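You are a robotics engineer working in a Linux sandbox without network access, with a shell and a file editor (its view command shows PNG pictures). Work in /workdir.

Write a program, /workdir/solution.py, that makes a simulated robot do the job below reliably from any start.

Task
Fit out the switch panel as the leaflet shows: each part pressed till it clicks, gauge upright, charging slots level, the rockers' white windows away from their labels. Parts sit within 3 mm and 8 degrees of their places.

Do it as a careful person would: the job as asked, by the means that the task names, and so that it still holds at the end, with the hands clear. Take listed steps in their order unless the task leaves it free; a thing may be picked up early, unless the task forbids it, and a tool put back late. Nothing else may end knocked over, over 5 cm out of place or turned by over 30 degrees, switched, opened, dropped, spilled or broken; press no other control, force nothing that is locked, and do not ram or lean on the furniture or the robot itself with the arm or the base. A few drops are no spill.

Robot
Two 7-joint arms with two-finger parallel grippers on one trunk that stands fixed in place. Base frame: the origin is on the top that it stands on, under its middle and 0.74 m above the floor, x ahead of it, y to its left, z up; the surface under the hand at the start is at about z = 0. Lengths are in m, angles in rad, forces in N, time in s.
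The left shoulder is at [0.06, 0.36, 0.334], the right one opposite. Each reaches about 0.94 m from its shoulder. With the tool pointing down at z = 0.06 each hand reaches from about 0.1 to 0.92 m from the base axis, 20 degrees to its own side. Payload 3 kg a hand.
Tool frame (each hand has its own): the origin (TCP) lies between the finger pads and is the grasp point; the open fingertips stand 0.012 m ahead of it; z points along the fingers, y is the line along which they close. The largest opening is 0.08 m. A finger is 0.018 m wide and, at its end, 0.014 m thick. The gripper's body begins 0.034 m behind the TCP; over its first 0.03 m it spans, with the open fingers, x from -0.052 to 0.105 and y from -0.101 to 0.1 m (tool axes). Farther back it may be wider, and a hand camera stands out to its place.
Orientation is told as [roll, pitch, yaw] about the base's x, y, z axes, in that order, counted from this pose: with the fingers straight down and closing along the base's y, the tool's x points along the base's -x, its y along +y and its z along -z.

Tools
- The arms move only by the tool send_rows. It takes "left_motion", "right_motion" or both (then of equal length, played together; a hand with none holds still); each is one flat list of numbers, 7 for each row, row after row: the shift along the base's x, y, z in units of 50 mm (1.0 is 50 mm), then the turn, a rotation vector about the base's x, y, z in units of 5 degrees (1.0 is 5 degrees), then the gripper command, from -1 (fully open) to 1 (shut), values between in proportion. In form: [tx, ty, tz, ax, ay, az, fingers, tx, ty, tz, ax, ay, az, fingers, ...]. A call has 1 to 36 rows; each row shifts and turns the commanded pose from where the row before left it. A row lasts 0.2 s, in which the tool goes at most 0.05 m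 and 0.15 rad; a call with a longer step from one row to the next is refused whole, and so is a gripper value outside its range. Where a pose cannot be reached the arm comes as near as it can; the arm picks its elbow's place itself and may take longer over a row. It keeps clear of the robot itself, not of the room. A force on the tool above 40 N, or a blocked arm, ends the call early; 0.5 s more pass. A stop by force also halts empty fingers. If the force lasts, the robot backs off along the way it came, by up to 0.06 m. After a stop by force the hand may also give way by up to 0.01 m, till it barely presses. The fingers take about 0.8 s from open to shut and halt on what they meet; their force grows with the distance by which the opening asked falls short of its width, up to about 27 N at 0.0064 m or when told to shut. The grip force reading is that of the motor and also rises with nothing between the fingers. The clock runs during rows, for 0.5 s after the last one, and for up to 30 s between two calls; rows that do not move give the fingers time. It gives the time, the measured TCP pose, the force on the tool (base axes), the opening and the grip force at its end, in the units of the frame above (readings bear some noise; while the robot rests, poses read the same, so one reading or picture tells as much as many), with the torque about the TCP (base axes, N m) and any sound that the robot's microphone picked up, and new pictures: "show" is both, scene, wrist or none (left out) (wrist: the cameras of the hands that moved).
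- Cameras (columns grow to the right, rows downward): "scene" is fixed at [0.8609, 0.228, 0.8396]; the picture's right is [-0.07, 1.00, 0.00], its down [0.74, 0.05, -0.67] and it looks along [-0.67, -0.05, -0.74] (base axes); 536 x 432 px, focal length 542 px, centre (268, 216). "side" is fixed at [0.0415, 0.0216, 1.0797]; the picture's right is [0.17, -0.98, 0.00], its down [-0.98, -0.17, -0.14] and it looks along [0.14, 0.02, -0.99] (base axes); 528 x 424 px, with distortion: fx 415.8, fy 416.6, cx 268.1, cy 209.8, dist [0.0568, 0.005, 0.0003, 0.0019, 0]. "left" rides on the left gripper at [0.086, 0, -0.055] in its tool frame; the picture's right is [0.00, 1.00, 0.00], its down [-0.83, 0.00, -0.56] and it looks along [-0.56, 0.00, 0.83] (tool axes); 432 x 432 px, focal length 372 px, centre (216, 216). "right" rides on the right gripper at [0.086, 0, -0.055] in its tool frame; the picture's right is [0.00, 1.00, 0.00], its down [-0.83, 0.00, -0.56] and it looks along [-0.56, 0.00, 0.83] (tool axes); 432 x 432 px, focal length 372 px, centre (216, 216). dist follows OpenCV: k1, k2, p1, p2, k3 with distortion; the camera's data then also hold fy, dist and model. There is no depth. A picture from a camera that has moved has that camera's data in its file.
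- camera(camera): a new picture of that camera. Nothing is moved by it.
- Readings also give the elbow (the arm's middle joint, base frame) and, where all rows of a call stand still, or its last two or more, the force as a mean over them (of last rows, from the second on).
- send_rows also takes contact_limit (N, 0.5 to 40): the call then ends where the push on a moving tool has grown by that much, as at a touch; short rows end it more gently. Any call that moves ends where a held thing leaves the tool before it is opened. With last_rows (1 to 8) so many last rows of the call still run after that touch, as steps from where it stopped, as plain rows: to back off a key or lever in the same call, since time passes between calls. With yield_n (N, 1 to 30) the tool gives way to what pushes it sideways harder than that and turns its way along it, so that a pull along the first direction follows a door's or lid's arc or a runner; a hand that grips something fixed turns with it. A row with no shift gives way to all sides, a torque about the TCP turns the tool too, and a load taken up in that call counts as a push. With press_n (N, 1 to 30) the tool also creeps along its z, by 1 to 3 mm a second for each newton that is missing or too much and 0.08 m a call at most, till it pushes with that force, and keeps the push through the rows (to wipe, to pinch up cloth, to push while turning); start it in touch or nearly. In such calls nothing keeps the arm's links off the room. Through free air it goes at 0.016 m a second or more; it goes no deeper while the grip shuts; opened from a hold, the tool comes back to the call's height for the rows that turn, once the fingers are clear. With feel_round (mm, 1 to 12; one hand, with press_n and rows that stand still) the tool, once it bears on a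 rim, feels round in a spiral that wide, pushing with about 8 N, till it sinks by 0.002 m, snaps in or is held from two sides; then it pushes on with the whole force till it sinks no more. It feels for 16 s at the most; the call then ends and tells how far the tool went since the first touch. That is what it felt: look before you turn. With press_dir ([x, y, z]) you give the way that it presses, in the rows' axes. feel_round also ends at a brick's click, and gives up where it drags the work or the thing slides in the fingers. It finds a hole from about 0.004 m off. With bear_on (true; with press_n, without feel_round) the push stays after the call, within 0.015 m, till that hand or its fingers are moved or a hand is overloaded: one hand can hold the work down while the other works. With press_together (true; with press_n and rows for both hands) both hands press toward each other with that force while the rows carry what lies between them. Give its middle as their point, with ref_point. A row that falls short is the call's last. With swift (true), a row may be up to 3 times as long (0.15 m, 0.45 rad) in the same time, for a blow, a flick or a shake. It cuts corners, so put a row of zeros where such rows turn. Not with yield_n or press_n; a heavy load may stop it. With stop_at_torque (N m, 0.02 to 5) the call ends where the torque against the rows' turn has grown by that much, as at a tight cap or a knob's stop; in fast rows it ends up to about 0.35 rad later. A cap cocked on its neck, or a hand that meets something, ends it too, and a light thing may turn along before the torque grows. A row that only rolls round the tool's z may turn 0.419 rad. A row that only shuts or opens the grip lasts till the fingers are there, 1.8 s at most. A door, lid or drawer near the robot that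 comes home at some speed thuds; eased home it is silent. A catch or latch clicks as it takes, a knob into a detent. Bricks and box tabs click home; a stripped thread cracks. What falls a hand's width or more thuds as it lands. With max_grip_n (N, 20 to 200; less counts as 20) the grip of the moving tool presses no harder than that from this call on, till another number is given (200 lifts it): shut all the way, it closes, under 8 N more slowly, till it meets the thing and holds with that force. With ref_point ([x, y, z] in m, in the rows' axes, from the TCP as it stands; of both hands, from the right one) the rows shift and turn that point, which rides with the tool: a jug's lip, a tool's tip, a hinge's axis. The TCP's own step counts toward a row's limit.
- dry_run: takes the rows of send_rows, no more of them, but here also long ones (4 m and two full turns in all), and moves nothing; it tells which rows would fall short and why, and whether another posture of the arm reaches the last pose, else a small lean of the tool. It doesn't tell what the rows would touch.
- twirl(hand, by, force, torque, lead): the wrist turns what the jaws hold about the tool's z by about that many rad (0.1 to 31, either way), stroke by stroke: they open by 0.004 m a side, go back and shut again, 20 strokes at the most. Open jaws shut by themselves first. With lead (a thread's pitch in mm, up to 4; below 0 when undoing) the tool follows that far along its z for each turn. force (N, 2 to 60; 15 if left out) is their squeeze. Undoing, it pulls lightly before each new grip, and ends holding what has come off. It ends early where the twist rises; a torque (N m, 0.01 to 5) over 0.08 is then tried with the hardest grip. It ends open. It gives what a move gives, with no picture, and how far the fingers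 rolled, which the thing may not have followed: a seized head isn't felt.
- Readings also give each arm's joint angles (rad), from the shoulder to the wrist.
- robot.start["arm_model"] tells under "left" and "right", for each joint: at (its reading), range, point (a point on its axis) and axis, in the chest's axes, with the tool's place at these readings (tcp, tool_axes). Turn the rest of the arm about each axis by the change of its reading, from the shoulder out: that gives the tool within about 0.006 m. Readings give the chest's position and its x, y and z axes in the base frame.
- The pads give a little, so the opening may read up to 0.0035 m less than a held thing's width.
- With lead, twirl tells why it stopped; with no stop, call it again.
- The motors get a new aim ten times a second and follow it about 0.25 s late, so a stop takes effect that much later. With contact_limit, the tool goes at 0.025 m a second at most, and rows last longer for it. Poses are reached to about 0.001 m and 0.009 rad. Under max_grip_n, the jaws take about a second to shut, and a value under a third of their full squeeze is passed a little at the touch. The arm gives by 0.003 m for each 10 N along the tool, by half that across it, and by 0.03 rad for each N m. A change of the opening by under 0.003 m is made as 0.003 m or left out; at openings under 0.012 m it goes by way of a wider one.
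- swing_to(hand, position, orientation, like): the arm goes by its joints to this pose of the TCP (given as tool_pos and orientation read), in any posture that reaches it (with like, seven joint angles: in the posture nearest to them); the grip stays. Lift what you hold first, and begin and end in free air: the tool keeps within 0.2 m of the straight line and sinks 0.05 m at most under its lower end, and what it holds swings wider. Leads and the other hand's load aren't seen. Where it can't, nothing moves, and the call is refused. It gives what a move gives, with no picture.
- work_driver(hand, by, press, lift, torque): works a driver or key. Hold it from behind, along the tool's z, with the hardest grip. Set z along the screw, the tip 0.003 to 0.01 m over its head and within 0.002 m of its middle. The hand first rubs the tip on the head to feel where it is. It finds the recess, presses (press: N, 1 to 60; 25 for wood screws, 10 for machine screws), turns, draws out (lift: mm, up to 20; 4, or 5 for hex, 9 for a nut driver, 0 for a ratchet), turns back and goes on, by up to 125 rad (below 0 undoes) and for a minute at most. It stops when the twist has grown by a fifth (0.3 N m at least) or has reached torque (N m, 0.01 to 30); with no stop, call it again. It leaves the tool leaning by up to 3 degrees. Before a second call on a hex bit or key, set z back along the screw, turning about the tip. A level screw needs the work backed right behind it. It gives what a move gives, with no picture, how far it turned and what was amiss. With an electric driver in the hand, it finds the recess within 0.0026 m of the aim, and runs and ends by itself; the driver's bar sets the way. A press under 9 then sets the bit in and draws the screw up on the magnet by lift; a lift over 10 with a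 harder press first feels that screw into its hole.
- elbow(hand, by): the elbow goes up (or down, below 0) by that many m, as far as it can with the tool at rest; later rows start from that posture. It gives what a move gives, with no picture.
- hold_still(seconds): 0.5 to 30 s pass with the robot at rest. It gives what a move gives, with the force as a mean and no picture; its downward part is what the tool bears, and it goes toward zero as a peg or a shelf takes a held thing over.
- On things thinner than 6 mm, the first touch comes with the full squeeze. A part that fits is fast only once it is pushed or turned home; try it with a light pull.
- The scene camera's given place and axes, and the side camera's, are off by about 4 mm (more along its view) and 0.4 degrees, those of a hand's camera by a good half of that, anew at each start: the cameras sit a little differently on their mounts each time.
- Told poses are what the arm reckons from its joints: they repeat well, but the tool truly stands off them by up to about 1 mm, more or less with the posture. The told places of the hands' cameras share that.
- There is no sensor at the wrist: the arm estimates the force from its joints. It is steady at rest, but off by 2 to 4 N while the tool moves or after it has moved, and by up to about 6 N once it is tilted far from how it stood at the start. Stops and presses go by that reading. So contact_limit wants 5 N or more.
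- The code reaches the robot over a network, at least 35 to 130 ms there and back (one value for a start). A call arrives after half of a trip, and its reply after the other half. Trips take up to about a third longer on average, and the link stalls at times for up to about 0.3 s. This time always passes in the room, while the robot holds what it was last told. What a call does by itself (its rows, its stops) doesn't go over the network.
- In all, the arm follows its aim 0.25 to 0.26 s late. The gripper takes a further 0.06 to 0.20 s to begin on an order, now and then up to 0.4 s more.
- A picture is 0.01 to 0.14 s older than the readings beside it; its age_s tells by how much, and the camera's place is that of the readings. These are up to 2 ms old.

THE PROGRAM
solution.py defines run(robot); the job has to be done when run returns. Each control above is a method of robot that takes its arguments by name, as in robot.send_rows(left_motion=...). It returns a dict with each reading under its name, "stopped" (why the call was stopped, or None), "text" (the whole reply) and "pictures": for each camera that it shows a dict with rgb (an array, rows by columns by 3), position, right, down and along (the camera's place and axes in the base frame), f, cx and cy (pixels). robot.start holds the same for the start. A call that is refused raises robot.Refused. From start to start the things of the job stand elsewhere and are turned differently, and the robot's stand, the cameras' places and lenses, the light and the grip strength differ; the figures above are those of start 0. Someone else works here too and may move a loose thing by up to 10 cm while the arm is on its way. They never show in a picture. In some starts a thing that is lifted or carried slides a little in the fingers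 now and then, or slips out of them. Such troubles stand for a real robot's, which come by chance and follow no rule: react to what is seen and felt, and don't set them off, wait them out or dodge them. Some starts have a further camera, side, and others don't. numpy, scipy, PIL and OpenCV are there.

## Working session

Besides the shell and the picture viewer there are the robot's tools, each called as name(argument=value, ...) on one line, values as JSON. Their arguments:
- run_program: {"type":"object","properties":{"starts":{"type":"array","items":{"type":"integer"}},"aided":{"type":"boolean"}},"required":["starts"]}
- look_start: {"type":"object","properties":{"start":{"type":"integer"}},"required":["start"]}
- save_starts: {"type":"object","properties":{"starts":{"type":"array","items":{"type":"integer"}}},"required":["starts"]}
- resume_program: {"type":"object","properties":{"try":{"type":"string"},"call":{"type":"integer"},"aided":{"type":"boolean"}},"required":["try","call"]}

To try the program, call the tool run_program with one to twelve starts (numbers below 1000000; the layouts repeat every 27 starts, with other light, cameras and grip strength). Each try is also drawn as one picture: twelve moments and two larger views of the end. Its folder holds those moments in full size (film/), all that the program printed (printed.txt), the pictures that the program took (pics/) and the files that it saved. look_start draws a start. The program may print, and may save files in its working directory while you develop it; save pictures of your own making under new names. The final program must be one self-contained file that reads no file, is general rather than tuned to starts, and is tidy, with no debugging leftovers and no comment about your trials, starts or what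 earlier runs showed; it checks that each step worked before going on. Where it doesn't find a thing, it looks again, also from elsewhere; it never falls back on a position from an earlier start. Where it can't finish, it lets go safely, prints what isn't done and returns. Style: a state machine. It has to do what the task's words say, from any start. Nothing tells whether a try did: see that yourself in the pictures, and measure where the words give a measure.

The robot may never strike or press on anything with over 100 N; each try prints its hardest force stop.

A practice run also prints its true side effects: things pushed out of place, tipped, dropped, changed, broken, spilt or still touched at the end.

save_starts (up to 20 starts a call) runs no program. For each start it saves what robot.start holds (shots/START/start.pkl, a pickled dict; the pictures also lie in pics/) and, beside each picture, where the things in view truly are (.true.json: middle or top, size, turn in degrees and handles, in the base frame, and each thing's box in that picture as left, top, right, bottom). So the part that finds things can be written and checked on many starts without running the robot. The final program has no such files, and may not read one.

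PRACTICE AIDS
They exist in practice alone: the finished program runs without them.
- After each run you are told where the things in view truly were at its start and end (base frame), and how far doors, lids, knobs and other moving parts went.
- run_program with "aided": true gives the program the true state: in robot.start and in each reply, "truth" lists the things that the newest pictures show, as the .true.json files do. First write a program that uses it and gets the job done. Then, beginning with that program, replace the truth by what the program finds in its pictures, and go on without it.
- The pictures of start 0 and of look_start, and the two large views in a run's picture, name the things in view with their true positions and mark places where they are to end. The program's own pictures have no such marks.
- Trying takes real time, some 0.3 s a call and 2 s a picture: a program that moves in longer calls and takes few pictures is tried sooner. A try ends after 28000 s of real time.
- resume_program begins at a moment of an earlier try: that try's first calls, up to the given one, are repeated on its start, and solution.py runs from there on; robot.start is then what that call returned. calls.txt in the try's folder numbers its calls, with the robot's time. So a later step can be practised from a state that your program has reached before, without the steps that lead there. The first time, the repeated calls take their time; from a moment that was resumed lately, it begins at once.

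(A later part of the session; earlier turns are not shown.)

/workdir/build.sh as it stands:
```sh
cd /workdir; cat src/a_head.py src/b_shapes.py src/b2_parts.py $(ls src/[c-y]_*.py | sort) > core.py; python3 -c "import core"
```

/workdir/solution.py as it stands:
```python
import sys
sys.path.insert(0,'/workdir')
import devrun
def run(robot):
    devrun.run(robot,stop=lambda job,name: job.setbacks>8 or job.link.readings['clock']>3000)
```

```bash
cd /workdir; cat src/d_view.py
```

```text
# ==================================================================================== pictures

def sample(image, uv, border=cv2.BORDER_REPLICATE):
    """The image's values at pixel places of any shape (..., 2)."""
    flat = uv.reshape(-1, 2).astype(np.float32)
    grid = np.resize(flat, (-(-len(flat) // 1024), 1024, 2))
    values = cv2.remap(image, grid, None, cv2.INTER_LINEAR, borderMode=border)
    return values.reshape(grid.size // 2, -1)[:len(flat)].reshape(uv.shape[:-1] + image.shape[2:])


def ramp(values, zero, one):
    return np.clip((values - zero) / (one - zero), 0, 1)


def tints(rgb):
    """Log red over green, log blue over green and log brightness."""
    logs = np.log(cv2.GaussianBlur(np.float32(rgb), (0, 0), 1.0) + 2)
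    return np.dstack([logs[..., 0] - logs[..., 1], logs[..., 2] - logs[..., 1], logs.mean(2)])


class Camera:
    """What is learned about one hand's camera: how it truly sits and how it renders the bench."""

    def __init__(self):
        self.mount = np.eye(4)
        self.bench_tint = None

    def learn_bench(self, views):
        """The bench has the commonest tint in pictures taken from high up."""
        values = np.vstack([tints(view.rgb)[::3, ::3].reshape(-1, 3) for view in views])
        counts, *bins = np.histogram2d(values[:, 0], values[:, 1], 200, [[-0.5, 0.5]] * 2)
        peak = np.unravel_index(ndimage.gaussian_filter(counts, 1.5).argmax(), counts.shape)
        near = np.hypot(values[:, 0] - bins[0][peak[0]], values[:, 1] - bins[1][peak[1]]) < 0.025
        self.bench_tint = np.median(values[near], 0)


class View:
    """A picture from a hand's camera, and the robot's body as it stood then."""

    def __init__(self, picture, camera, opening, robot_balls=np.zeros((0, 4))):
        self.camera, self.opening, self.robot_balls = camera, opening, robot_balls
        self.focal = np.array([picture["f"], picture.get("fy", picture["f"])])
        self.centre = np.array([picture["cx"], picture["cy"]]) - 0.5
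        self.rgb = np.ascontiguousarray(picture["rgb"])
        if picture.get("dist") is not None:
            K = np.array([[self.focal[0], 0, self.centre[0]], [0, self.focal[1], self.centre[1]], [0, 0, 1]])
            self.rgb = cv2.undistort(self.rgb, K, np.array(picture["dist"], float))
        axes = np.column_stack([picture["right"], picture["down"], picture["along"]])
        self.told = pose(picture["position"], Rotation.from_matrix(axes).as_matrix())
        self.tool = self.told @ inverse(CAMERA_MOUNT)
        self.size = np.array(self.rgb.shape[1::-1])
        self.smooth = cv2.GaussianBlur(np.float32(self.rgb), (0, 0), 0.7)

    @property
    def pose(self):
        return self.told @ self.camera.mount

    def pixels(self, points):
        """Pixel places of points given in the camera's frame."""
        return points[..., :2] / np.maximum(points[..., 2:], 1e-3) * self.focal + self.centre

    def project(self, points):
        return self.pixels(carry(inverse(self.pose), points))

    def shows(self, uv, border=4):
        return ((uv > border) & (uv < self.size - 1 - border)).all(-1)

    def silhouette(self, clouds):
        """A mask of the convex outlines of clouds given in the base frame."""
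        mask = np.zeros(self.size[::-1], np.uint8)
        for cloud in clouds:
            cv2.fillConvexPoly(mask, cv2.convexHull(self.project(cloud).clip(-3000, 3000).round().astype(np.int32)), 1)
        return mask

    def unblocked(self):
        """1 where the robot does not hide the bench."""
        fingers = [carry(self.tool, np.array(list(itertools.product(*zip(low - MM, high + MM))))) for low, high in hand_boxes(self.opening)[4:]]
        blocked = self.silhouette(fingers) > 0
        rays = unit(np.dstack([(np.indices(self.size).T - self.centre) / self.focal, np.ones(self.size[::-1])]))[::2, ::2]
        centres = carry(inverse(self.pose), self.robot_balls[:, :3])
        distances = np.linalg.norm(centres, axis=1)
        cosines = np.sqrt(np.maximum(1 - (self.robot_balls[:, 3] / distances) ** 2, 0))
        behind = (np.float32(rays) @ np.float32(unit(centres).T) > cosines).any(2)
        return 1 - (blocked | (cv2.resize(behind.astype(np.uint8), self.size.tolist()) > 0)).astype(np.float32)

    def blocks(self, points):
        """Which points, given in the camera's frame, the robot may hide."""
        return sample(self.unblocked, self.pixels(points)) < 0.9

    def screen(self, things=()):
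        """A test for which points, given in the camera's frame, lie behind the fingers or behind things (solids, pose)."""
        things = [(hand_solids(round(self.opening / MM))[4:], self.tool), *things]
        placed = [(solid, inverse(T) @ self.pose) for solids, T in things for solid in solids]
        return lambda points: np.any([solid.hides(carry(C, points), C[:3, 3]) for solid, C in placed], 0)

    def tints(self):
        """Each pixel's tint relative to the bench in this picture's light."""
        values = tints(self.rgb) - self.camera.bench_tint
        bench = (np.hypot(values[..., 0], values[..., 1]) < 0.025) & (abs(values[..., 2]) < 0.7)
        values[..., 2] -= np.median(np.r_[values[bench, 2], np.zeros(3000)])
        return values

    def paints(self):
        """For each of the PAINTS, how well each pixel agrees with it, from 0 to 100."""
        red, blue, light = np.moveaxis(self.tints(), 2, 0)
        strength, hue = np.hypot(red - 0.04, blue), np.arctan2(blue, red - 0.04)
        coloured = ramp(strength, 0.08, 0.2)
        other = 1 - ramp(np.hypot(red, blue), 0.04, 0.02) * ramp(light, -0.9, -0.6) * ramp(light, 0.35, 0.2)
        shares = [other * ramp(light, -0.3, -0.7), other * (1 - coloured) * ramp(light, -1.1, -0.7), other * (1 - coloured) * ramp(light, -0.2, 0.2)]
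        shares += [coloured * ramp(abs(wrap(hue - angle * DEG)), 22 * DEG, 10 * DEG) for angle in HUES.values()]
        return (100 * np.array(shares)).astype(np.uint8)

    def paint(self, name):
        return self.paints[PAINTS.index(name)] / np.float32(100)

    def grain(self):
        """The direction of the edges near each pixel, as a complex number of twice their angle."""
        slope = (cv2.Sobel(self.smooth, -1, 1, 0) + 1j * cv2.Sobel(self.smooth, -1, 0, 1)) / 8
        return ndimage.gaussian_filter(-(slope ** 2).sum(2) / ((abs(slope) ** 2).sum(2) + 80), 1.2)

    def bare_bench(self):
        """255 where the picture surely shows nothing but the bench."""
        red, blue, light = np.moveaxis(self.tints(), 2, 0)
        light = cv2.morphologyEx(light, cv2.MORPH_CLOSE, np.ones((5, 5)))
        even = np.hypot(cv2.Sobel(light, -1, 1, 0), cv2.Sobel(light, -1, 0, 1)) < 0.3
        bench = (np.hypot(red, blue) < 0.03) & (light > -0.9) & (light < 0.36) & (self.smooth.max(2) < 248)
        bench = cv2.morphologyEx(bench.astype(np.uint8), cv2.MORPH_CLOSE, np.ones((3, 3))) * even * self.unblocked.astype(np.uint8)
        _, labels, stats, _ = cv2.connectedComponentsWithStats(cv2.erode(bench, np.ones((3, 3)), borderValue=0), connectivity=4)
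        return np.uint8(255) * ((stats[:, cv2.CC_STAT_AREA] > 400)[labels] & (labels > 0))

    def homography(self, height):
        """From the map's cells at a height to the pixels."""
        K = np.array([[self.focal[0], 0, self.centre[0]], [0, self.focal[1], self.centre[1]], [0, 0, 1]])
        cell_to_point = np.array([[0, CELL, MAP_CORNER[0] + CELL / 2], [CELL, 0, MAP_CORNER[1] + CELL / 2], [0, 0, height], [0, 0, 1]])
        return K @ inverse(self.pose)[:3] @ cell_to_point

    def on_map(self, image, height):
        """An image of this view laid out on the map's cells at a height."""
        H = self.homography(height)
        laid = cv2.warpPerspective(image, H, MAP_SHAPE[::-1], flags=cv2.INTER_LINEAR | cv2.WARP_INVERSE_MAP)
        laid[H[2, 0] * np.arange(MAP_SHAPE[1]) + H[2, 1] * np.arange(MAP_SHAPE[0])[:, None] + H[2, 2] < 0] = 0
        return laid

    def edge_points(self, shape, C, hidden):
        """A shape's visible edge points, their pixels and their normals; C is its pose in the camera."""
        points, directions = shape.outline(inverse(C)[:3, 3])
        uv = self.pixels(carry(C, points))
        along = self.pixels(carry(C, points + MM * directions)) - uv
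        normals = unit(along)[:, ::-1] * [1, -1]
        lengths = np.linalg.norm(along, axis=1)
        keep = self.shows(uv) & (lengths * carry(C, points)[:, 2] > 0.3 * MM * self.focal[0])
        keep &= ~hidden(carry(C, points))
        return points[keep], uv[keep], normals[keep]

    def nearest_edges(self, uv, normals, reach):
        """How far along its normal the picture's edge lies from each pixel place, and how strong it is."""
        steps = np.arange(-reach - 1, reach + 1.01, 0.5)
        across = normals[:, ::-1] * [1, -1]
        places = uv[:, None, None] + steps[:, None, None] * normals[:, None, None] + np.array([-1, 0, 1])[:, None] * across[:, None, None]
        profile = sample(self.smooth, places).mean(2)
        slope = np.linalg.norm(profile[:, 2:] - profile[:, :-2], axis=2)
        before, middle, after = slope[:, :-2], slope[:, 1:-1], slope[:, 2:]
        peaks = np.where((middle >= before) & (middle > after), middle, 0)
        best = (np.sqrt(peaks) * np.exp(-0.5 * (steps[2:-2] / reach) ** 2)).argmax(1)
        before, middle, after, strength = (values[np.arange(len(uv)), best] for values in (before, middle, after, peaks))
        between_steps = np.clip(0.5 * (before - after) / np.minimum(before - 2 * middle + after, -1e-6), -0.5, 0.5)
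        return steps[2:-2][best] + 0.5 * between_steps, strength


@dataclass
class Sighting:
    """A shape in a view. `place` turns the unknowns of a fit into the shape's pose in the camera's frame."""
    view: View
    shape: Shape
    place: object
    hidden: object = lambda points: np.zeros(len(points), bool)


def refine(sightings, sigmas, reaches=(4, 3, 2, 2, 1.5), start=None):
    """Fit the unknowns (expected: 0, give or take sigmas) so that the shapes' edges lie on the pictures' edges.

    Gives the unknowns and, for each sighting, the share of its edge points that found their edge.
    """
    sigmas = np.asarray(sigmas, float)
    x = np.zeros(len(sigmas)) if start is None else np.array(start, float)
    shares = np.zeros(len(sightings))
    for reach in reaches:
        rows, misses, weights, owners = [], [], [], []
        for index, s in enumerate(sightings):
            C = s.place(x)
            points, uv, normals = s.view.edge_points(s.shape, C, s.hidden)
            if len(points) < 8:
                continue
            miss, strength = s.view.nearest_edges(uv, normals, reach)
            moved = np.array([s.place(x + 1e-5 * change) for change in np.eye(len(x))])
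            rows.append(((s.view.pixels(carry(moved, points)) - uv) * normals).sum(2).T / 1e-5)
            misses.append(miss)
            weights.append(strength ** 2 / (strength ** 2 + 8.0 ** 2) * min(1, 120 / len(points)))
            owners.append(np.full(len(points), index))
            shares[index] = np.mean((abs(miss) < 1) & (strength > 3))
        if not rows:
            break
        J, miss, weight = np.vstack(rows), np.concatenate(misses), np.concatenate(weights)
        step = np.zeros(len(x))
        for _ in range(5):
            w = weight / (1 + ((miss - J @ step) / (0.3 * reach)) ** 2) ** 2 / 0.6 ** 2
            step = np.linalg.solve(J.T @ (J * w[:, None]) + np.diag(sigmas ** -2), J.T @ (w * miss) - x / sigmas ** 2)
        x += step
    return x, shares
```

```bash
cd /workdir; cat src/g_find.py; python - <<'E'
import ast,re,collections
s=open('core.py').read(); t=ast.parse(s)
names=collections.Counter(re.findall(r'[A-Za-z_]\w*',s))
defs=set()
for n in ast.walk(t):
    if isinstance(n,(ast.FunctionDef,ast.ClassDef)): defs.add(n.name)
    if isinstance(n,ast.Name) and isinstance(n.ctx,ast.Store): defs.add(n.id)
    if isinstance(n,ast.Attribute) and isinstance(n.ctx,ast.Store): defs.add(n.attr)
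    if isinstance(n,ast.alias): defs.add((n.asname or n.name).split('.')[0])
    if isinstance(n,ast.arg): defs.add(n.arg)
print('unused',[d for d in defs if names[d]==1]); print(max(map(len,s.splitlines())),sum(len(l)>150 for l in s.splitlines()),re.findall(r'open\(|truth|pickle|imwrite',s))
E
```

```text
# ================================================================================ finding things

MOUNT_SIGMAS = [2 * MM, 2 * MM, 3 * MM, 4e-3, 4e-3, 4e-3]  # how far a hand's camera may sit from where it is told


def mean_on_map(views, image_of, height):
    """The mean over the views of an image's values at the map's cells."""
    total = sum(view.on_map(image_of(view) * view.unblocked, height) for view in views)
    return total / np.maximum(sum(view.on_map(view.unblocked, height) for view in views), 1)


def carve(views, past_tape):
    """Upper bounds for the heights on the bench: a line of sight to bare bench passes through free air.

    Sight lines to the yellow tape on the bench can count as well, at the risk of losing a yellow thing that lies on it.
    """
    yellow = mean_on_map(views, lambda view: view.paint("yellow"), 0)
    tape = widen(cv2.morphologyEx(np.uint8(widen(yellow, 1) > 0.25), cv2.MORPH_OPEN, np.ones((25, 1))), 1) * past_tape
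    flat = {view: view.bare_bench | 255 * (cv2.warpPerspective(tape, view.homography(0), view.size.tolist()) & (widen(view.paint("yellow"), 3) > 0.5))
            for view in views}
    roof = np.full(MAP_SHAPE, UNSEEN, np.float32)
    for height in np.r_[np.arange(0.26, 0.12, -0.014), np.arange(0.12, 0.005, -0.006)]:
        roof[np.max([view.on_map(flat[view], height) for view in views], 0) > 127] = height
    roof[roof < np.where(widen(yellow, 2) > 0.5, 28 * MM, 13 * MM)] = 0
    return roof


def slid(T, about, x):
    """T slid on the bench by x[0] and x[1] and turned by x[2] about the upright line through a point."""
    return shift(*about) @ shift(x[0], x[1]) @ turn("z", x[2]) @ shift(*-about) @ T


def spot_panel(views, headings):
    """A rough pose of the panel, by matching its pattern of wood and holes."""
    wood = mean_on_map(views, lambda view: view.paint("wood"), PANEL_TOP)
    dark = mean_on_map(views, lambda view: view.paint("black"), PANEL_TOP)
    points, paints, _ = PANEL.face(np.array([0, 0, 10.0]))
    holes, top = paints == PAINTS.index("black"), paints == PAINTS.index("wood")
    weights = holes / holes.sum() - top / top.sum(), top / top.sum()
    best = []
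    for angle in headings:
        places = tuple(np.round(carry(turn("z", angle), points)[:, :2] / CELL).astype(int).T + 52)
        score = 0
        for image, weight in zip((dark, wood), weights):
            kernel = np.zeros((105, 105), np.float32)
            np.add.at(kernel, places, weight)
            score = score + cv2.filter2D(image, -1, kernel, borderType=cv2.BORDER_CONSTANT)
        best.append((score.max(), angle, np.unravel_index(score.argmax(), MAP_SHAPE)))
    _, angle, cell = max(best)
    return shift(*cell_points(PANEL_TOP)[cell]) @ turn("z", angle)


def rough_mount(views):
    """How the camera of these views sits on its hand, as far as the fingertips in them tell."""
    fingers = [Sighting(view, Fingertips(), lambda x, view=view: inverse(view.told @ nudge(x)) @ view.tool) for view in views]
    starts = itertools.product(np.arange(-6, 7, 3) * MM, np.arange(-6, 7, 3) * MM, [-3 * MM, 3 * MM])
    return max((refine(fingers, MOUNT_SIGMAS, (8, 5, 3, 2, 1.5), [*start, 0, 0, 0]) for start in starts), key=lambda fit: fit[1].sum())[0]


def calibrate(panel, views, covers, cameras):
    """Fit the panel's pose, and how the given cameras sit on their hands, to views of the panel and the fingertips."""
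    def eye(view, x):
        return view.told @ nudge(x[3 + 6 * cameras.index(view.camera):]) if view.camera in cameras else view.pose

    def hidden(view, points):
        return view.blocks(points) | view.screen([(part.shape.solids, panel @ part.seat) for part in covers])(points)

    panels = [Sighting(view, PANEL, lambda x, view=view: inverse(eye(view, x)) @ slid(panel, panel[:3, 3], x), functools.partial(hidden, view))
              for view in views if view.shows(view.project(carry(panel, PANEL.corners))).mean() > 0.4]
    fingers = [Sighting(view, Fingertips(), lambda x, view=view: inverse(eye(view, x)) @ view.tool) for view in views[::3] if view.camera in cameras]
    sigmas = [5 * MM, 5 * MM, 0.05] + MOUNT_SIGMAS * len(cameras)
    x = np.concatenate([np.zeros(3)] + [rough_mount([s.view for s in fingers if s.view.camera is camera]) for camera in cameras])
    x, shares = refine(panels + fingers, sigmas, (12, 9, 7, 5, 4, 3, 2, 2, 1.5), x)
    for index, camera in enumerate(cameras):
        camera.mount = nudge(x[3 + 6 * index:])
    return slid(panel, panel[:3, 3], x), np.median(shares[:len(panels)]) if panels else 0


def read_labels(panel, views):
    """The rockers' colours in the order of the panel's columns."""
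    patch = np.array(list(itertools.product(range(-20, 21, 2), range(-6, 7, 2), [0])))
    agreement = np.zeros((4, 4))
    for (row, x), view in itertools.product(enumerate(ROCKER_COLUMNS), views):
        uv = view.project(carry(panel, (patch + (x, LABEL_ROW, 0)) * MM))
        agreement[row] += [(sample(view.paint(colour), uv) * view.shows(uv)).mean() for colour in ROCKER_COLOURS]
    return [ROCKER_COLOURS[index] for index in linear_sum_assignment(-agreement)[1]]


def stand_out(image, size, surroundings):
    return cv2.GaussianBlur(image, (0, 0), size) - cv2.GaussianBlur(image, (0, 0), surroundings)


def patches(paint, views, known, level):
    """How much patches of a paint stand out a little above a level, the known clouds aside."""
    images = {view: view.paint(paint) * (1 - widen(view.silhouette(known), 2)) for view in views}
    return np.max([stand_out(mean_on_map(views, images.get, level + height), 2, 9) for height in np.array([10, 20, 30, 40]) * MM], 0)


def likely_places(score, allowed, handicap, level):
    """The allowed places at which a score peaks, the likeliest first."""
    peaks = (score == widen(score, 5)) & (score > 0.04) & allowed
    return cell_points(level)[peaks][np.argsort((handicap - score)[peaks])]


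def views_of(place, views, panel, count):
    """The nearest views that show a place with nothing in the way."""
    probes = place + MM * np.array([[0, 0, 15], [20, 0, 15], [-20, 0, 15], [0, 20, 15], [0, -20, 15]])
    found = [view for view in views if view.shows(view.project(probes), 8).all()
             and not view.blocks(carry(inverse(view.pose), probes)).any()
             and not PANEL.solids[0].hides(carry(inverse(panel), probes), carry(inverse(panel), view.pose[:3, 3]))[0]]
    return sorted(found, key=lambda view: np.sum((view.pose[:3, 3] - place) ** 2 * [3, 3, 1]))[:count]


def likeness(shape, T, view, offsets=np.zeros((1, 3))):
    """For a shape at T, shifted by each offset: how well its paints agree with a view, and how well its edges."""
    C = inverse(view.pose) @ T
    (points, paints, areas), (edges, directions) = shape.aspect(inverse(C)[:3, 3])
    middle, strides = carry(T, shape.middle), np.array([1, view.size[0]])
    moves = (view.project(middle + offsets) - view.project(middle)).round().astype(int) @ strides
    face, outline, ahead = (view.pixels(carry(C, places)) for places in (points, edges, edges + MM * directions))
    agreements = view.paints.take(moves[:, None] + face.round().astype(int) @ strides + paints * view.size.prod(), mode="clip")
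    grain = view.grain.take(moves[:, None] + outline.round().astype(int) @ strides, mode="clip")
    weights, shown = areas * (paints >= 0) * view.shows(face) + 1e-12, view.shows(outline)
    return ((agreements * weights).sum(1) / weights.sum() / 100,
            (grain * shown * (unit(ahead - outline) @ [1, -1j]) ** 2).real.sum(1) / max(shown.sum(), 20))


def has_its_colour(part, T, views):
    """Whether the views show a coloured part's colour where it should be, as far as they can tell."""
    agreement = area = 12 * MM ** 2
    for view in views if part.paint in HUES else ():
        points, paints, areas = part.shape.face((inverse(T) @ view.pose)[:3, 3])
        uv = view.project(carry(T, points))
        areas = areas * (paints == PAINTS.index(part.paint)) * view.shows(uv) * ~view.blocks(carry(inverse(view.pose) @ T, points))
        agreement, area = agreement + areas @ sample(view.paint(part.paint), uv), area + areas.sum()
    return agreement > 0.3 * area


def guesses(part, place, views):
    """For each way of resting, the pose near a place that looks the most like the views."""
    offsets = MM * np.array(list(itertools.product(range(-21, 22, 3), range(-21, 22, 3), [0])))
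    for rest in part.rests:
        options = []
        for angle in (0,) if part.round and abs(rest[2, 2]) > 0.99 else range(0, 360, 15):
            T = shift(*place) @ turn("z", angle * DEG) @ rest
            scores = np.mean([np.prod(likeness(part.shape, T, view, offsets), 0) for view in views], 0)
            options.append((scores.max(), shift(*offsets[scores.argmax()]) @ T))
        yield max(options, key=lambda option: option[0])


def settle(part, T, views, reach):
    """Fit a resting part's place and heading to the views' edges; gives the pose and how well it matches."""
    if not views:
        return T, 0
    middle = carry(T, part.shape.middle)
    sightings = [Sighting(view, part.shape, lambda x, view=view: inverse(view.pose) @ slid(T, middle, x), view.blocks) for view in views]
    x, shares = refine(sightings, [4 * MM, 4 * MM, 0.25], reach * np.array([1, 1, 0.7, 0.5, 0.5]).clip(1.5 / reach))
    T = slid(T, middle, x)
    matches = np.sort(shares * [likeness(part.shape, T, view)[0][0] for view in views])
    return T, matches[len(matches) // 3:].mean() * has_its_colour(part, T, views)


def candidates(part, places, views, panel):
    """The likeliest resting poses of the part at these places, each with the views that show it."""
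    options = []
    for place in places:
        shown = views_of(place, views, panel, 4)
        if shown:
            options += [(score, T, shown) for score, T in guesses(part, place, shown)]
    return [option[1:] for option in sorted(options, key=lambda option: -option[0])[:8]]


def leaning(part, T, views):
    """The pose near T that fits the views if the part leans on something or dips into a hole."""
    for tilt in 0.35, 0.12:
        T, _ = fit(part.shape, T, [(view, view.blocks) for view in views], shift(*carry(T, part.shape.middle)), [4 * MM] * 3 + [tilt] * 3)
    return T


def fit(shape, T, sights, frame, sigmas):
    """Find a shape near the pose T in close sights (view, test for hidden points); gives its pose and how well it matches.

    The sigmas tell how far it may be off, as three shifts and three turns in the given frame.
    """
    def moved(x):
        return frame @ nudge(x * sigmas) @ inverse(frame) @ T

    sigmas, views = np.array(sigmas), [view for view, _ in sights]
    draws = np.vstack([np.zeros(6), 1.2 * np.random.default_rng(0).normal(size=(2000, 6))])
    starts = []
    for draw in draws[:70]:
        offsets = (draws - draw)[:, :3] * sigmas[:3] @ frame[:3, :3].T
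        nearing = abs(offsets @ unit(carry(T, shape.middle) - views[0].pose[:3, 3]))
        tried = np.argsort(nearing)[:600]  # a flat shift of the picture stands for these offsets
        paints, edges = np.mean([likeness(shape, moved(draw), view, offsets[tried]) for view in views], 0)
        scores = (0.5 + paints) * edges - 0.004 * ((draws[tried, :3] ** 2).sum(1) + draw[3:] @ draw[3:])
        starts.append((scores.max(), np.r_[draws[tried[scores.argmax()], :3], draw[3:]]))
    starts.sort(key=lambda start: -start[0])
    sightings = [Sighting(view, shape, lambda x, view=view: inverse(view.pose) @ moved(x), hidden) for view, hidden in sights]
    fits = []
    for start in [np.zeros(6)] + [x for _, x in starts[:7]]:
        x, shares = refine(sightings, np.ones(6), (6, 4, 3, 2, 2, 2), start)
        paints, edges = np.mean([likeness(shape, moved(x), view) for view in views], 0)[:, 0]
        fits.append((shares.mean() + 0.5 * paints + 0.5 * edges - 0.004 * x @ x, moved(x), shares.mean()))
    return max(fits, key=lambda found: found[0])[1:]


def bore_shows(T, view):
    """How clearly a view shows a dark bore in the underside of a part at T: above 0 if it does, below 0 if it should but does not."""
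    facing = unit(T[:3, 3] - view.pose[:3, 3]) @ T[:3, 2]
    if facing < 0.15 or not view.shows(view.project(T[:3, 3]), 12):
        return 0
    circle = MM * turn("z", np.arange(0, 360, 30) * DEG)[:, :3, 0]
    middles = np.vstack([np.zeros(3), 1.7 * circle, 3.4 * circle])[:, None]
    inside, outside = (sample(view.smooth, view.project(carry(T, middles + radius * circle))).mean(2) + 5 for radius in (1.3, 6))
    return facing * (np.log(np.percentile(outside, 20, axis=1) / inside.mean(1)).max().clip(0, 0.6) - 0.17)


def right_end_up(part, T, views):
    """The pose T of a part with a bore, or that pose turned end for end: whichever agrees better with the views."""
    def merit(T):
        sightings = [Sighting(view, part.shape, lambda x, view=view: inverse(view.pose) @ T @ nudge(x), view.screen()) for view in views]
        x, shares = refine(sightings, [2.5 * MM] * 3 + [0.03] * 3, (6, 4, 3, 2, 2, 1.5))
        return shares.mean() + 5 * np.mean([bore_shows(T @ nudge(x), view) for view in views])

    return max(T, T @ shift(*2 * part.shape.middle) @ turn("x", np.pi), key=merit)


def read_marks(part, sights):
    """By how much the part is turned about its axis against its poses in the sights (view, pose); None if unclear."""
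    sign, height, strokes = part.marks
    marks = np.vstack([np.linspace(stroke[:2], stroke[2:], 1 + round(np.hypot(*np.subtract(stroke[2:], stroke[:2])))) for stroke in strokes])
    period = 360 // len(part.turns)
    angles = np.arange(0, period, 0.5 if part.round else 180) * DEG
    jitters = MM * np.array(list(itertools.product(np.arange(-2.5, 2.6, 0.5), np.arange(-2.5, 2.6, 0.5), [0])))
    points = MM * carry(turn("z", angles), np.column_stack([marks, np.full(len(marks), height)]))
    scores = []
    for view, T in sights:
        uv = view.project(carry(T, points))
        if unit(view.pose[:3, 3] - T[:3, 3]) @ T[:3, 2] > 0.25 and view.shows(uv, 8).all():
            image, middle = sign * np.log(view.smooth.min(2) + 8), points.mean((0, 1))
            ground = np.percentile(sample(image, uv), 30)
            offsets = view.project(carry(T, middle + jitters)) - view.project(carry(T, middle))
            scores.append(np.max([np.clip(sample(image, uv + offset) - ground, -0.05, 0.8).mean(1) for offset in offsets], 0))
    if not scores:
        return None
    score = np.mean(scores, 0)
    best = wrap(angles[score.argmax()] * 360 / period) * period / 360
    offsets = wrap((angles - best) * 360 / period) * period / 360
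    if score.max() > 1.15 * score[abs(offsets) > 20 * DEG].max() + 0.02:
        return best + np.average(offsets, weights=np.maximum(score - 0.88 * score.max(), 0))


unused []
162 3 []
```

```bash
cd /workdir && export OPENBLAS_NUM_THREADS=1 && sh build.sh && cp core.py solution.py && python -c "import solution; print('ok')" && wc -l solution.py && grep -n "open(\|pickle\|truth" solution.py | head
```

```text
ok
2213 solution.py
```

run_program(starts=[203,38,300,301,302,303])

```text
start 203: the program ran to its end; ended at 1053 s after 682 calls; force stops 0; side effects: none; picture: runs/045_start203/film.png
truly, at the start (base frame, m): switch panel middle [0.27, -0.015, 0.026], turned -90.0 degrees; battery gauge middle [0.118, -0.08, 0.02], turned -32.0 degrees; charging outlet middle [0.331, -0.206, 0.021], turned -98.0 degrees; power outlet middle [0.193, -0.219, 0.015], turned 32.0 degrees; dimmer unit middle [0.184, -0.308, 0.016], turned 2.0 degrees; dimmer knob middle [0.364, -0.306, 0.01], turned 127.0 degrees; yellow rocker switch middle [0.416, 0.315, 0.012], turned 72.0 degrees; blue rocker switch middle [0.364, 0.194, 0.012], turned 158.0 degrees; green rocker switch middle [0.141, 0.232, 0.012], turned -165.0 degrees; red rocker switch middle [0.402, 0.091, 0.012], turned -159.0 degrees; leaflet middle [0.57, -0.04, 0.133], turned -95.0 degrees; heat gun switch middle [0.867, -0.124, 0.219], turned to -24.0 degrees (shut -24.0, open 24.0); heat gun plug middle [0.792, 0.03, 0.245], turned 90.0 degrees; heat gun cord middle [0.815, 0.254, 0.165]; bench rag middle [0.9, -0.257, 0.162], its own corners [[1.0, -0.288, 0.161], [1.0, -0.287, 0.163], [0.803, -0.286, 0.163], [0.801, -0.286, 0.161]], 66% lying open; heat gun middle [0.892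, -0.057, 0.193], turned 82.0 degrees
truly, at the end (base frame, m): switch panel middle [0.271, -0.015, 0.026], turned -90.0 degrees; battery gauge middle [0.307, 0.071, 0.043], turned -91.0 degrees; charging outlet middle [0.307, 0.0, 0.042], turned 89.0 degrees; power outlet middle [0.307, -0.055, 0.042], turned 61.0 degrees; dimmer unit middle [0.306, -0.111, 0.051], turned 90.0 degrees; dimmer knob middle [0.306, -0.111, 0.07], turned 28.0 degrees; yellow rocker switch middle [0.243, 0.07, 0.046], turned -90.0 degrees; blue rocker switch middle [0.243, 0.014, 0.046], turned -90.0 degrees; green rocker switch middle [0.243, -0.042, 0.046], turned -90.0 degrees; red rocker switch middle [0.242, -0.098, 0.046], turned -90.0 degrees
truly, parts that move: heat gun switch turns from -24 (shut) to 24 (open) degrees: -24 at the start, -24 to -24 on the way, -24 at the end
The gauge has clicked, 0.1 mm and 1.1 degrees from its place.
The charging outlet has clicked, 1.0 mm and 1.6 degrees from its place.
The power outlet has clicked, 1.6 mm and 0.5 degrees from its place.
The dimmer has clicked, 0.3 mm and 0.7 degrees from its place.
The knob has clicked, 0.9 mm and 0.3 degrees from its place.
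The red rocker has clicked, 0.7 mm and 1.5 degrees from its place.
The green rocker has clicked, 0.8 mm and 1.4 degrees from its place.
The blue rocker has clicked, 0.6 mm and 0.2 degrees from its place.
The yellow rocker has clicked, 0.3 mm and 0.1 degrees from its place.
All parts are fitted and have clicked.

start 38: the program ran to its end; ended at 1446 s after 946 calls; force stops 1, the hardest at 62 N; side effects: none; picture: runs/045_start38/film.png
truly, at the start (base frame, m): switch panel middle [0.213, 0.045, 0.026], turned 177.0 degrees; battery gauge middle [0.233, -0.136, 0.02], turned 2.0 degrees; charging outlet middle [0.27, -0.208, 0.021], turned -66.0 degrees; power outlet middle [0.364, -0.192, 0.015], turned -79.0 degrees; dimmer unit middle [0.35, -0.12, 0.016], turned 31.0 degrees; dimmer knob middle [0.099, -0.079, 0.01], turned -44.0 degrees; yellow rocker switch middle [0.309, 0.224, 0.012], turned -135.0 degrees; blue rocker switch middle [0.396, -0.007, 0.012], turned -149.0 degrees; green rocker switch middle [0.177, 0.221, 0.012], turned -83.0 degrees; red rocker switch middle [0.254, 0.339, 0.012], turned 85.0 degrees; heat gun switch middle [0.817, -0.074, 0.219], turned to -24.0 degrees (shut -24.0, open 24.0); bench rag middle [0.85, -0.207, 0.162], its own corners [[0.95, -0.238, 0.161], [0.95, -0.237, 0.163], [0.753, -0.236, 0.163], [0.751, -0.236, 0.161]], 66% lying open; heat gun middle [0.842, -0.007, 0.193], turned 82.0 degrees; leaflet middle [0.549, 0.035, 0.133], turned -90.0 degrees; multimeter middle [0.88, 0.24, 0.177], turned 90.0 degrees; red hose tail middle [0.331, 0.49, 0.031], turned -90.0 degrees
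truly, at the end (base frame, m): switch panel middle [0.215, 0.044, 0.026], turned 177.0 degrees; battery gauge middle [0.298, 0.003, 0.043], turned 176.0 degrees; charging outlet middle [0.227, 0.008, 0.042], turned -3.0 degrees; power outlet middle [0.172, 0.011, 0.042], turned -153.0 degrees; dimmer unit middle [0.117, 0.014, 0.051], turned 177.0 degrees; dimmer knob middle [0.117, 0.014, 0.07], turned 9.0 degrees; yellow rocker switch middle [0.3, 0.067, 0.046], turned 177.0 degrees; blue rocker switch middle [0.244, 0.071, 0.046], turned 177.0 degrees; green rocker switch middle [0.188, 0.074, 0.046], turned 177.0 degrees; red rocker switch middle [0.132, 0.077, 0.046], turned 177.0 degrees
truly, parts that move: heat gun switch turns from -24 (shut) to 24 (open) degrees: -24 at the start, -24 to -24 on the way, -24 at the end; crimper release valve turns from 0 (shut) to 90 (open) degrees: 0 at the start, 0 to 0 on the way, 0 at the end
The gauge has clicked, 0.1 mm and 0.3 degrees from its place.
The charging outlet has clicked, 1.4 mm and 0.3 degrees from its place.
The power outlet has clicked, 0.9 mm and 0.2 degrees from its place.
Setback: the dimmer slipped out of the left hand.
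The dimmer has clicked, 0.7 mm and 0.8 degrees from its place.
The knob has clicked, 0.4 mm and 0.4 degrees from its place.
Setback: the left fingers found 0 mm, not the red rocker.
Setback: the red rocker is not where it was.
The red rocker has clicked, 1.2 mm and 1.3 degrees from its place.
The green rocker has clicked, 0.7 mm and 1.0 degrees from its place.
Setback: the blue rocker slipped out of the left hand.
The blue rocker has clicked, 0.6 mm and 0.6 degrees from its place.
The yellow rocker has clicked, 0.8 mm and 1.0 degrees from its place.
All parts are fitted and have clicked.

start 300: the program ran to its end; ended at 1288 s after 794 calls; force stops 0; side effects: none; picture: runs/045_start300/film.png
truly, at the start (base frame, m): switch panel middle [0.278, -0.324, 0.026], turned -90.0 degrees; battery gauge middle [0.121, -0.497, 0.02], turned -25.0 degrees; charging outlet middle [0.16, -0.235, 0.021], turned 139.0 degrees; power outlet middle [0.427, -0.36, 0.015], turned 79.0 degrees; dimmer unit middle [0.159, -0.599, 0.016], turned -175.0 degrees; dimmer knob middle [0.426, -0.612, 0.01], turned -84.0 degrees; yellow rocker switch middle [0.433, -0.276, 0.012], turned 149.0 degrees; blue rocker switch middle [0.131, -0.123, 0.012], turned -162.0 degrees; green rocker switch middle [0.284, -0.085, 0.012], turned -103.0 degrees; red rocker switch middle [0.352, -0.507, 0.012], turned 126.0 degrees; leaflet middle [0.599, -0.315, 0.133], turned -90.0 degrees; rack upright middle [0.267, -0.678, 0.058], turned -90.0 degrees; red hose tail middle [0.381, 0.14, 0.031], turned -90.0 degrees; strainer bowl middle [0.3, 0.055, 0.028], turned -90.0 degrees; yellow hose tail middle [0.327, 0.14, 0.031], turned -90.0 degrees; rack upright middle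 [0.267, -0.73, 0.058], turned -90.0 degrees
truly, at the end (base frame, m): switch panel middle [0.279, -0.324, 0.026], turned -89.0 degrees; battery gauge middle [0.314, -0.238, 0.043], turned -89.0 degrees; charging outlet middle [0.315, -0.309, 0.042], turned -90.0 degrees; power outlet middle [0.315, -0.364, 0.042], turned -73.0 degrees; dimmer unit middle [0.316, -0.42, 0.051], turned 91.0 degrees; dimmer knob middle [0.316, -0.42, 0.07], turned -78.0 degrees; yellow rocker switch middle [0.25, -0.241, 0.046], turned -89.0 degrees; blue rocker switch middle [0.251, -0.297, 0.046], turned -89.0 degrees; green rocker switch middle [0.251, -0.353, 0.046], turned -89.0 degrees; red rocker switch middle [0.252, -0.409, 0.046], turned -89.0 degrees; rack upright middle [0.267, -0.73, 0.058], turned -90.0 degrees; rack upright middle [0.267, -0.782, 0.058], turned -90.0 degrees
The gauge has clicked, 0.1 mm and 1.0 degrees from its place.
The charging outlet has clicked, 1.5 mm and 0.3 degrees from its place.
The power outlet has clicked, 1.3 mm and 0.4 degrees from its place.
The dimmer has clicked, 1.9 mm and 1.2 degrees from its place.
The knob has clicked, 0.3 mm and 0.2 degrees from its place.
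The red rocker has clicked, 0.2 mm and 1.0 degrees from its place.
The green rocker has clicked, 0.4 mm and 1.0 degrees from its place.
Setback: the left arm cannot follow the planned way.
Setback: the left arm cannot follow the planned way.
Setback: the left arm cannot follow the planned way.
Setback: the left arm cannot follow the planned way.
Setback: the left arm cannot follow the planned way.
Setback: the left arm cannot follow the planned way.
Setback: the left arm cannot follow the planned way.
Setback: the left arm cannot follow the planned way.
Setback: the left arm cannot follow the planned way.
Setback: the left arm cannot follow the planned way.
Setback: the left arm cannot follow the planned way.
Setback: the left arm cannot follow the planned way.
The blue rocker has clicked, 0.5 mm and 0.9 degrees from its place.
The yellow rocker has clicked, 0.4 mm and 1.2 degrees from its place.
All parts are fitted and have clicked.

start 301: the program ran to its end; ended at 1019 s after 690 calls; force stops 1, the hardest at 50 N; side effects: none; picture: runs/045_start301/film.png
truly, at the start (base frame, m): switch panel middle [0.279, 0.173, 0.026], turned -88.0 degrees; battery gauge middle [0.428, 0.181, 0.02], turned 93.0 degrees; charging outlet middle [0.181, -0.026, 0.021], turned -15.0 degrees; power outlet middle [0.266, -0.03, 0.015], turned -180.0 degrees; dimmer unit middle [0.448, 0.069, 0.016], turned 158.0 degrees; dimmer knob middle [0.335, -0.124, 0.01], turned -138.0 degrees; yellow rocker switch middle [0.418, 0.275, 0.012], turned 45.0 degrees; blue rocker switch middle [0.088, 0.196, 0.012], turned 59.0 degrees; green rocker switch middle [0.088, 0.125, 0.012], turned 12.0 degrees; red rocker switch middle [0.351, 0.374, 0.012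], turned 63.0 degrees; leaflet middle [0.599, 0.185, 0.133], turned -90.0 degrees; red hose tail middle [0.381, 0.64, 0.031], turned -90.0 degrees; strainer bowl middle [0.3, 0.555, 0.028], turned -90.0 degrees; yellow hose tail middle [0.327, 0.64, 0.031], turned -90.0 degrees; blue hose tail middle [0.273, 0.64, 0.031], turned -90.0 degrees; hose tail holder middle [0.3, 0.64, 0.01], turned -90.0 degrees
truly, at the end (base frame, m): switch panel middle [0.281, 0.175, 0.026], turned -88.0 degrees; battery gauge middle [0.314, 0.262, 0.043], turned -88.0 degrees; charging outlet middle [0.316, 0.191, 0.042], turned 91.0 degrees; power outlet middle [0.318, 0.136, 0.042], turned 152.0 degrees; dimmer unit middle [0.32, 0.08, 0.051], turned -88.0 degrees; dimmer knob middle [0.32, 0.08, 0.07], turned 156.0 degrees; yellow rocker switch middle [0.25, 0.258, 0.046], turned -88.0 degrees; blue rocker switch middle [0.252, 0.202, 0.046], turned -88.0 degrees; green rocker switch middle [0.254, 0.146, 0.046], turned -88.0 degrees; red rocker switch middle [0.255, 0.09, 0.046], turned -88.0 degrees
The gauge has clicked, 0.3 mm and 0.4 degrees from its place.
The charging outlet has clicked, 0.8 mm and 0.7 degrees from its place.
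The power outlet has clicked, 1.0 mm and 0.4 degrees from its place.
The dimmer has clicked, 0.9 mm and 0.2 degrees from its place.
The knob has clicked, 0.6 mm and 0.3 degrees from its place.
The red rocker has clicked, 0.6 mm and 0.5 degrees from its place.
The green rocker has clicked, 0.7 mm and 1.0 degrees from its place.
The blue rocker has clicked, 0.4 mm and 1.0 degrees from its place.
The yellow rocker has clicked, 0.2 mm and 0.7 degrees from its place.
All parts are fitted and have clicked.

start 302: the program ran to its end; ended at 1273 s after 816 calls; force stops 0; side effects: none; picture: runs/045_start302/film.png
truly, at the start (base frame, m): switch panel middle [0.293, -0.134, 0.026], turned -1.0 degrees; battery gauge middle [0.467, -0.3, 0.02], turned -6.0 degrees; charging outlet middle [0.319, 0.1, 0.021], turned -150.0 degrees; power outlet middle [0.304, -0.355, 0.015], turned 131.0 degrees; dimmer unit middle [0.464, -0.404, 0.016], turned 122.0 degrees; dimmer knob middle [0.291, 0.032, 0.01], turned 177.0 degrees; yellow rocker switch middle [0.349, 0.189, 0.012], turned 169.0 degrees; blue rocker switch middle [0.233, 0.004, 0.012], turned -34.0 degrees; green rocker switch middle [0.103, 0.215, 0.012], turned 58.0 degrees; red rocker switch middle [0.42, 0.18, 0.012], turned -22.0 degrees; multimeter middle [0.93, 0.14, 0.177], turned 90.0 degrees; multimeter dial middle [0.955, 0.14, 0.205], turned to 0.0 degrees (shut 0.0, open 120.0); leaflet middle [0.562, -0.029, 0.133], turned -89.0 degrees; label printer middle [0.93, 0.403, 0.18], turned 90.0 degrees; rack upright middle [0.267, -0.428, 0.058], turned -90.0 degrees; rack back board middle [0.39, -0.545, 0.049], turned -90.0 degrees
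truly, at the end (base frame, m): switch panel middle [0.292, -0.135, 0.026], turned -1.0 degrees; battery gauge middle [0.206, -0.098, 0.043], turned 0.0 degrees; charging outlet middle [0.277, -0.098, 0.042], turned -179.0 degrees; power outlet middle [0.332, -0.099, 0.042], turned -159.0 degrees; dimmer unit middle [0.388, -0.099, 0.051], turned -1.0 degrees; dimmer knob middle [0.388, -0.099, 0.07], turned 178.0 degrees; yellow rocker switch middle [0.207, -0.162, 0.046], turned -1.0 degrees; blue rocker switch middle [0.263, -0.162, 0.046], turned 0.0 degrees; green rocker switch middle [0.319, -0.163, 0.046], turned -1.0 degrees; red rocker switch middle [0.375, -0.163, 0.046], turned -1.0 degrees
truly, parts that move: multimeter dial turns from 0 (shut) to 120 (open) degrees: 0 at the start, 0 to 0 on the way, 0 at the end
The gauge has clicked, 0.1 mm and 0.5 degrees from its place.
The charging outlet has clicked, 2.1 mm and 1.1 degrees from its place.
Setback: the power outlet has to be picked another way.
The power outlet has clicked, 0.7 mm and 0.3 degrees from its place.
The dimmer has clicked, 1.0 mm and 0.2 degrees from its place.
The knob has clicked, 1.2 mm and 0.4 degrees from its place.
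The red rocker has clicked, 1.2 mm and 0.9 degrees from its place.
The green rocker has clicked, 1.2 mm and 1.1 degrees from its place.
The blue rocker has clicked, 0.6 mm and 0.8 degrees from its place.
Setback: the yellow rocker is not where it was.
The yellow rocker has clicked, 0.4 mm and 0.2 degrees from its place.
All parts are fitted and have clicked.

start 303: the program ran to its end; ended at 2593 s after 1599 calls; force stops 1, the hardest at 98 N; side effects: none; picture: runs/045_start303/film.png
truly, at the start (base frame, m): switch panel middle [0.27, -0.015, 0.026], turned -90.0 degrees; battery gauge middle [0.272, -0.255, 0.02], turned 107.0 degrees; charging outlet middle [0.142, 0.069, 0.021], turned -22.0 degrees; power outlet middle [0.428, -0.054, 0.015], turned 26.0 degrees; dimmer unit middle [0.197, -0.281, 0.016], turned -67.0 degrees; dimmer knob middle [0.396, -0.266, 0.01], turned -89.0 degrees; yellow rocker switch middle [0.21, 0.252, 0.012], turned 166.0 degrees; blue rocker switch middle [0.374, -0.198, 0.012], turned -147.0 degrees; green rocker switch middle [0.203, 0.182, 0.012], turned -88.0 degrees; red rocker switch middle [0.386, 0.014, 0.012], turned -10.0 degrees; strainer bowl middle [0.3, 0.355, 0.028], turned -90.0 degrees; leaflet middle [0.593, 0.027, 0.133], turned -89.0 degrees; heat gun switch middle [0.867, -0.124, 0.219], turned to -24.0 degrees (shut -24.0, open 24.0); strainer screen middle [0.22, 0.355, 0.026], turned -90.0 degrees; bench rag middle [0.9, -0.258, 0.162], its own corners [[0.999, -0.288, 0.161], [0.999, -0.288, 0.163], [0.803, -0.286, 0.163], [0.801, -0.286, 0.161]], 66% lying open; heat gun middle [0.892, -0.057, 0.193], turned 82.0 degrees
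truly, at the end (base frame, m): switch panel middle [0.27, -0.015, 0.026], turned -90.0 degrees; battery gauge middle [0.306, 0.071, 0.043], turned -90.0 degrees; charging outlet middle [0.306, 0.0, 0.042], turned -90.0 degrees; power outlet middle [0.306, -0.055, 0.042], turned -110.0 degrees; dimmer unit middle [0.306, -0.111, 0.051], turned 0.0 degrees; dimmer knob middle [0.306, -0.111, 0.07], turned 68.0 degrees; yellow rocker switch middle [0.242, 0.069, 0.046], turned -90.0 degrees; blue rocker switch middle [0.242, 0.013, 0.046], turned -90.0 degrees; green rocker switch middle [0.242, -0.043, 0.046], turned -90.0 degrees; red rocker switch middle [0.242, -0.099, 0.046], turned -90.0 degrees
truly, parts that move: heat gun switch turns from -24 (shut) to 24 (open) degrees: -24 at the start, -24 to -24 on the way, -24 at the end
Setback: the gauge is not in sight.
The gauge has clicked, 0.1 mm and 0.2 degrees from its place.
Setback: the charging outlet slipped out of the right hand.
Setback: the charging outlet slipped out of the left hand.
The charging outlet has clicked, 1.5 mm and 0.2 degrees from its place.
Setback: the power outlet slipped out of the right hand.
The power outlet has clicked, 1.5 mm and 0.5 degrees from its place.
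Setback: the dimmer slipped out of the left hand.
The dimmer has clicked, 0.7 mm and 0.5 degrees from its place.
The knob has clicked, 0.5 mm and 0.3 degrees from its place.
Setback: the right fingers found 0 mm, not the red rocker.
Setback: the red rocker is not where it was.
Setback: the red rocker slipped out of the right hand.
The red rocker has clicked, 0.4 mm and 0.7 degrees from its place.
The green rocker has clicked, 0.8 mm and 1.4 degrees from its place.
Setback: the left arm was stopped on its way out: stopped in row 4 (left hand): the held thing left the tool; the commanded pose is now the measured one.
Setback: the blue rocker slipped out of the left hand.
The blue rocker has clicked, 0.9 mm and 1.1 degrees from its place.
The yellow rocker has clicked, 0.2 mm and 1.3 degrees from its place.
All parts are fitted and have clicked.
```

```bash
cd /workdir && for r in 045_start303 045_start38 045_start301; do echo == $r; ls runs/$r; grep -n -i "force\b.*stop\|stopped" runs/$r/calls.txt | cut -c1-260 | head -8; done; head -5 runs/045_start303/calls.txt | cut -c1-300
```

```text
== 045_start303
calls.txt
film
film.png
pics
printed.txt
solution.py
== 045_start38
calls.txt
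film
film.png
pics
printed.txt
solution.py
== 045_start301
calls.txt
film
film.png
pics
printed.txt
solution.py
1 1.7 s send_rows
2 2.8 s send_rows
3 4.6 s swing_to
4 6.5 s swing_to
5 9.1 s swing_to
```

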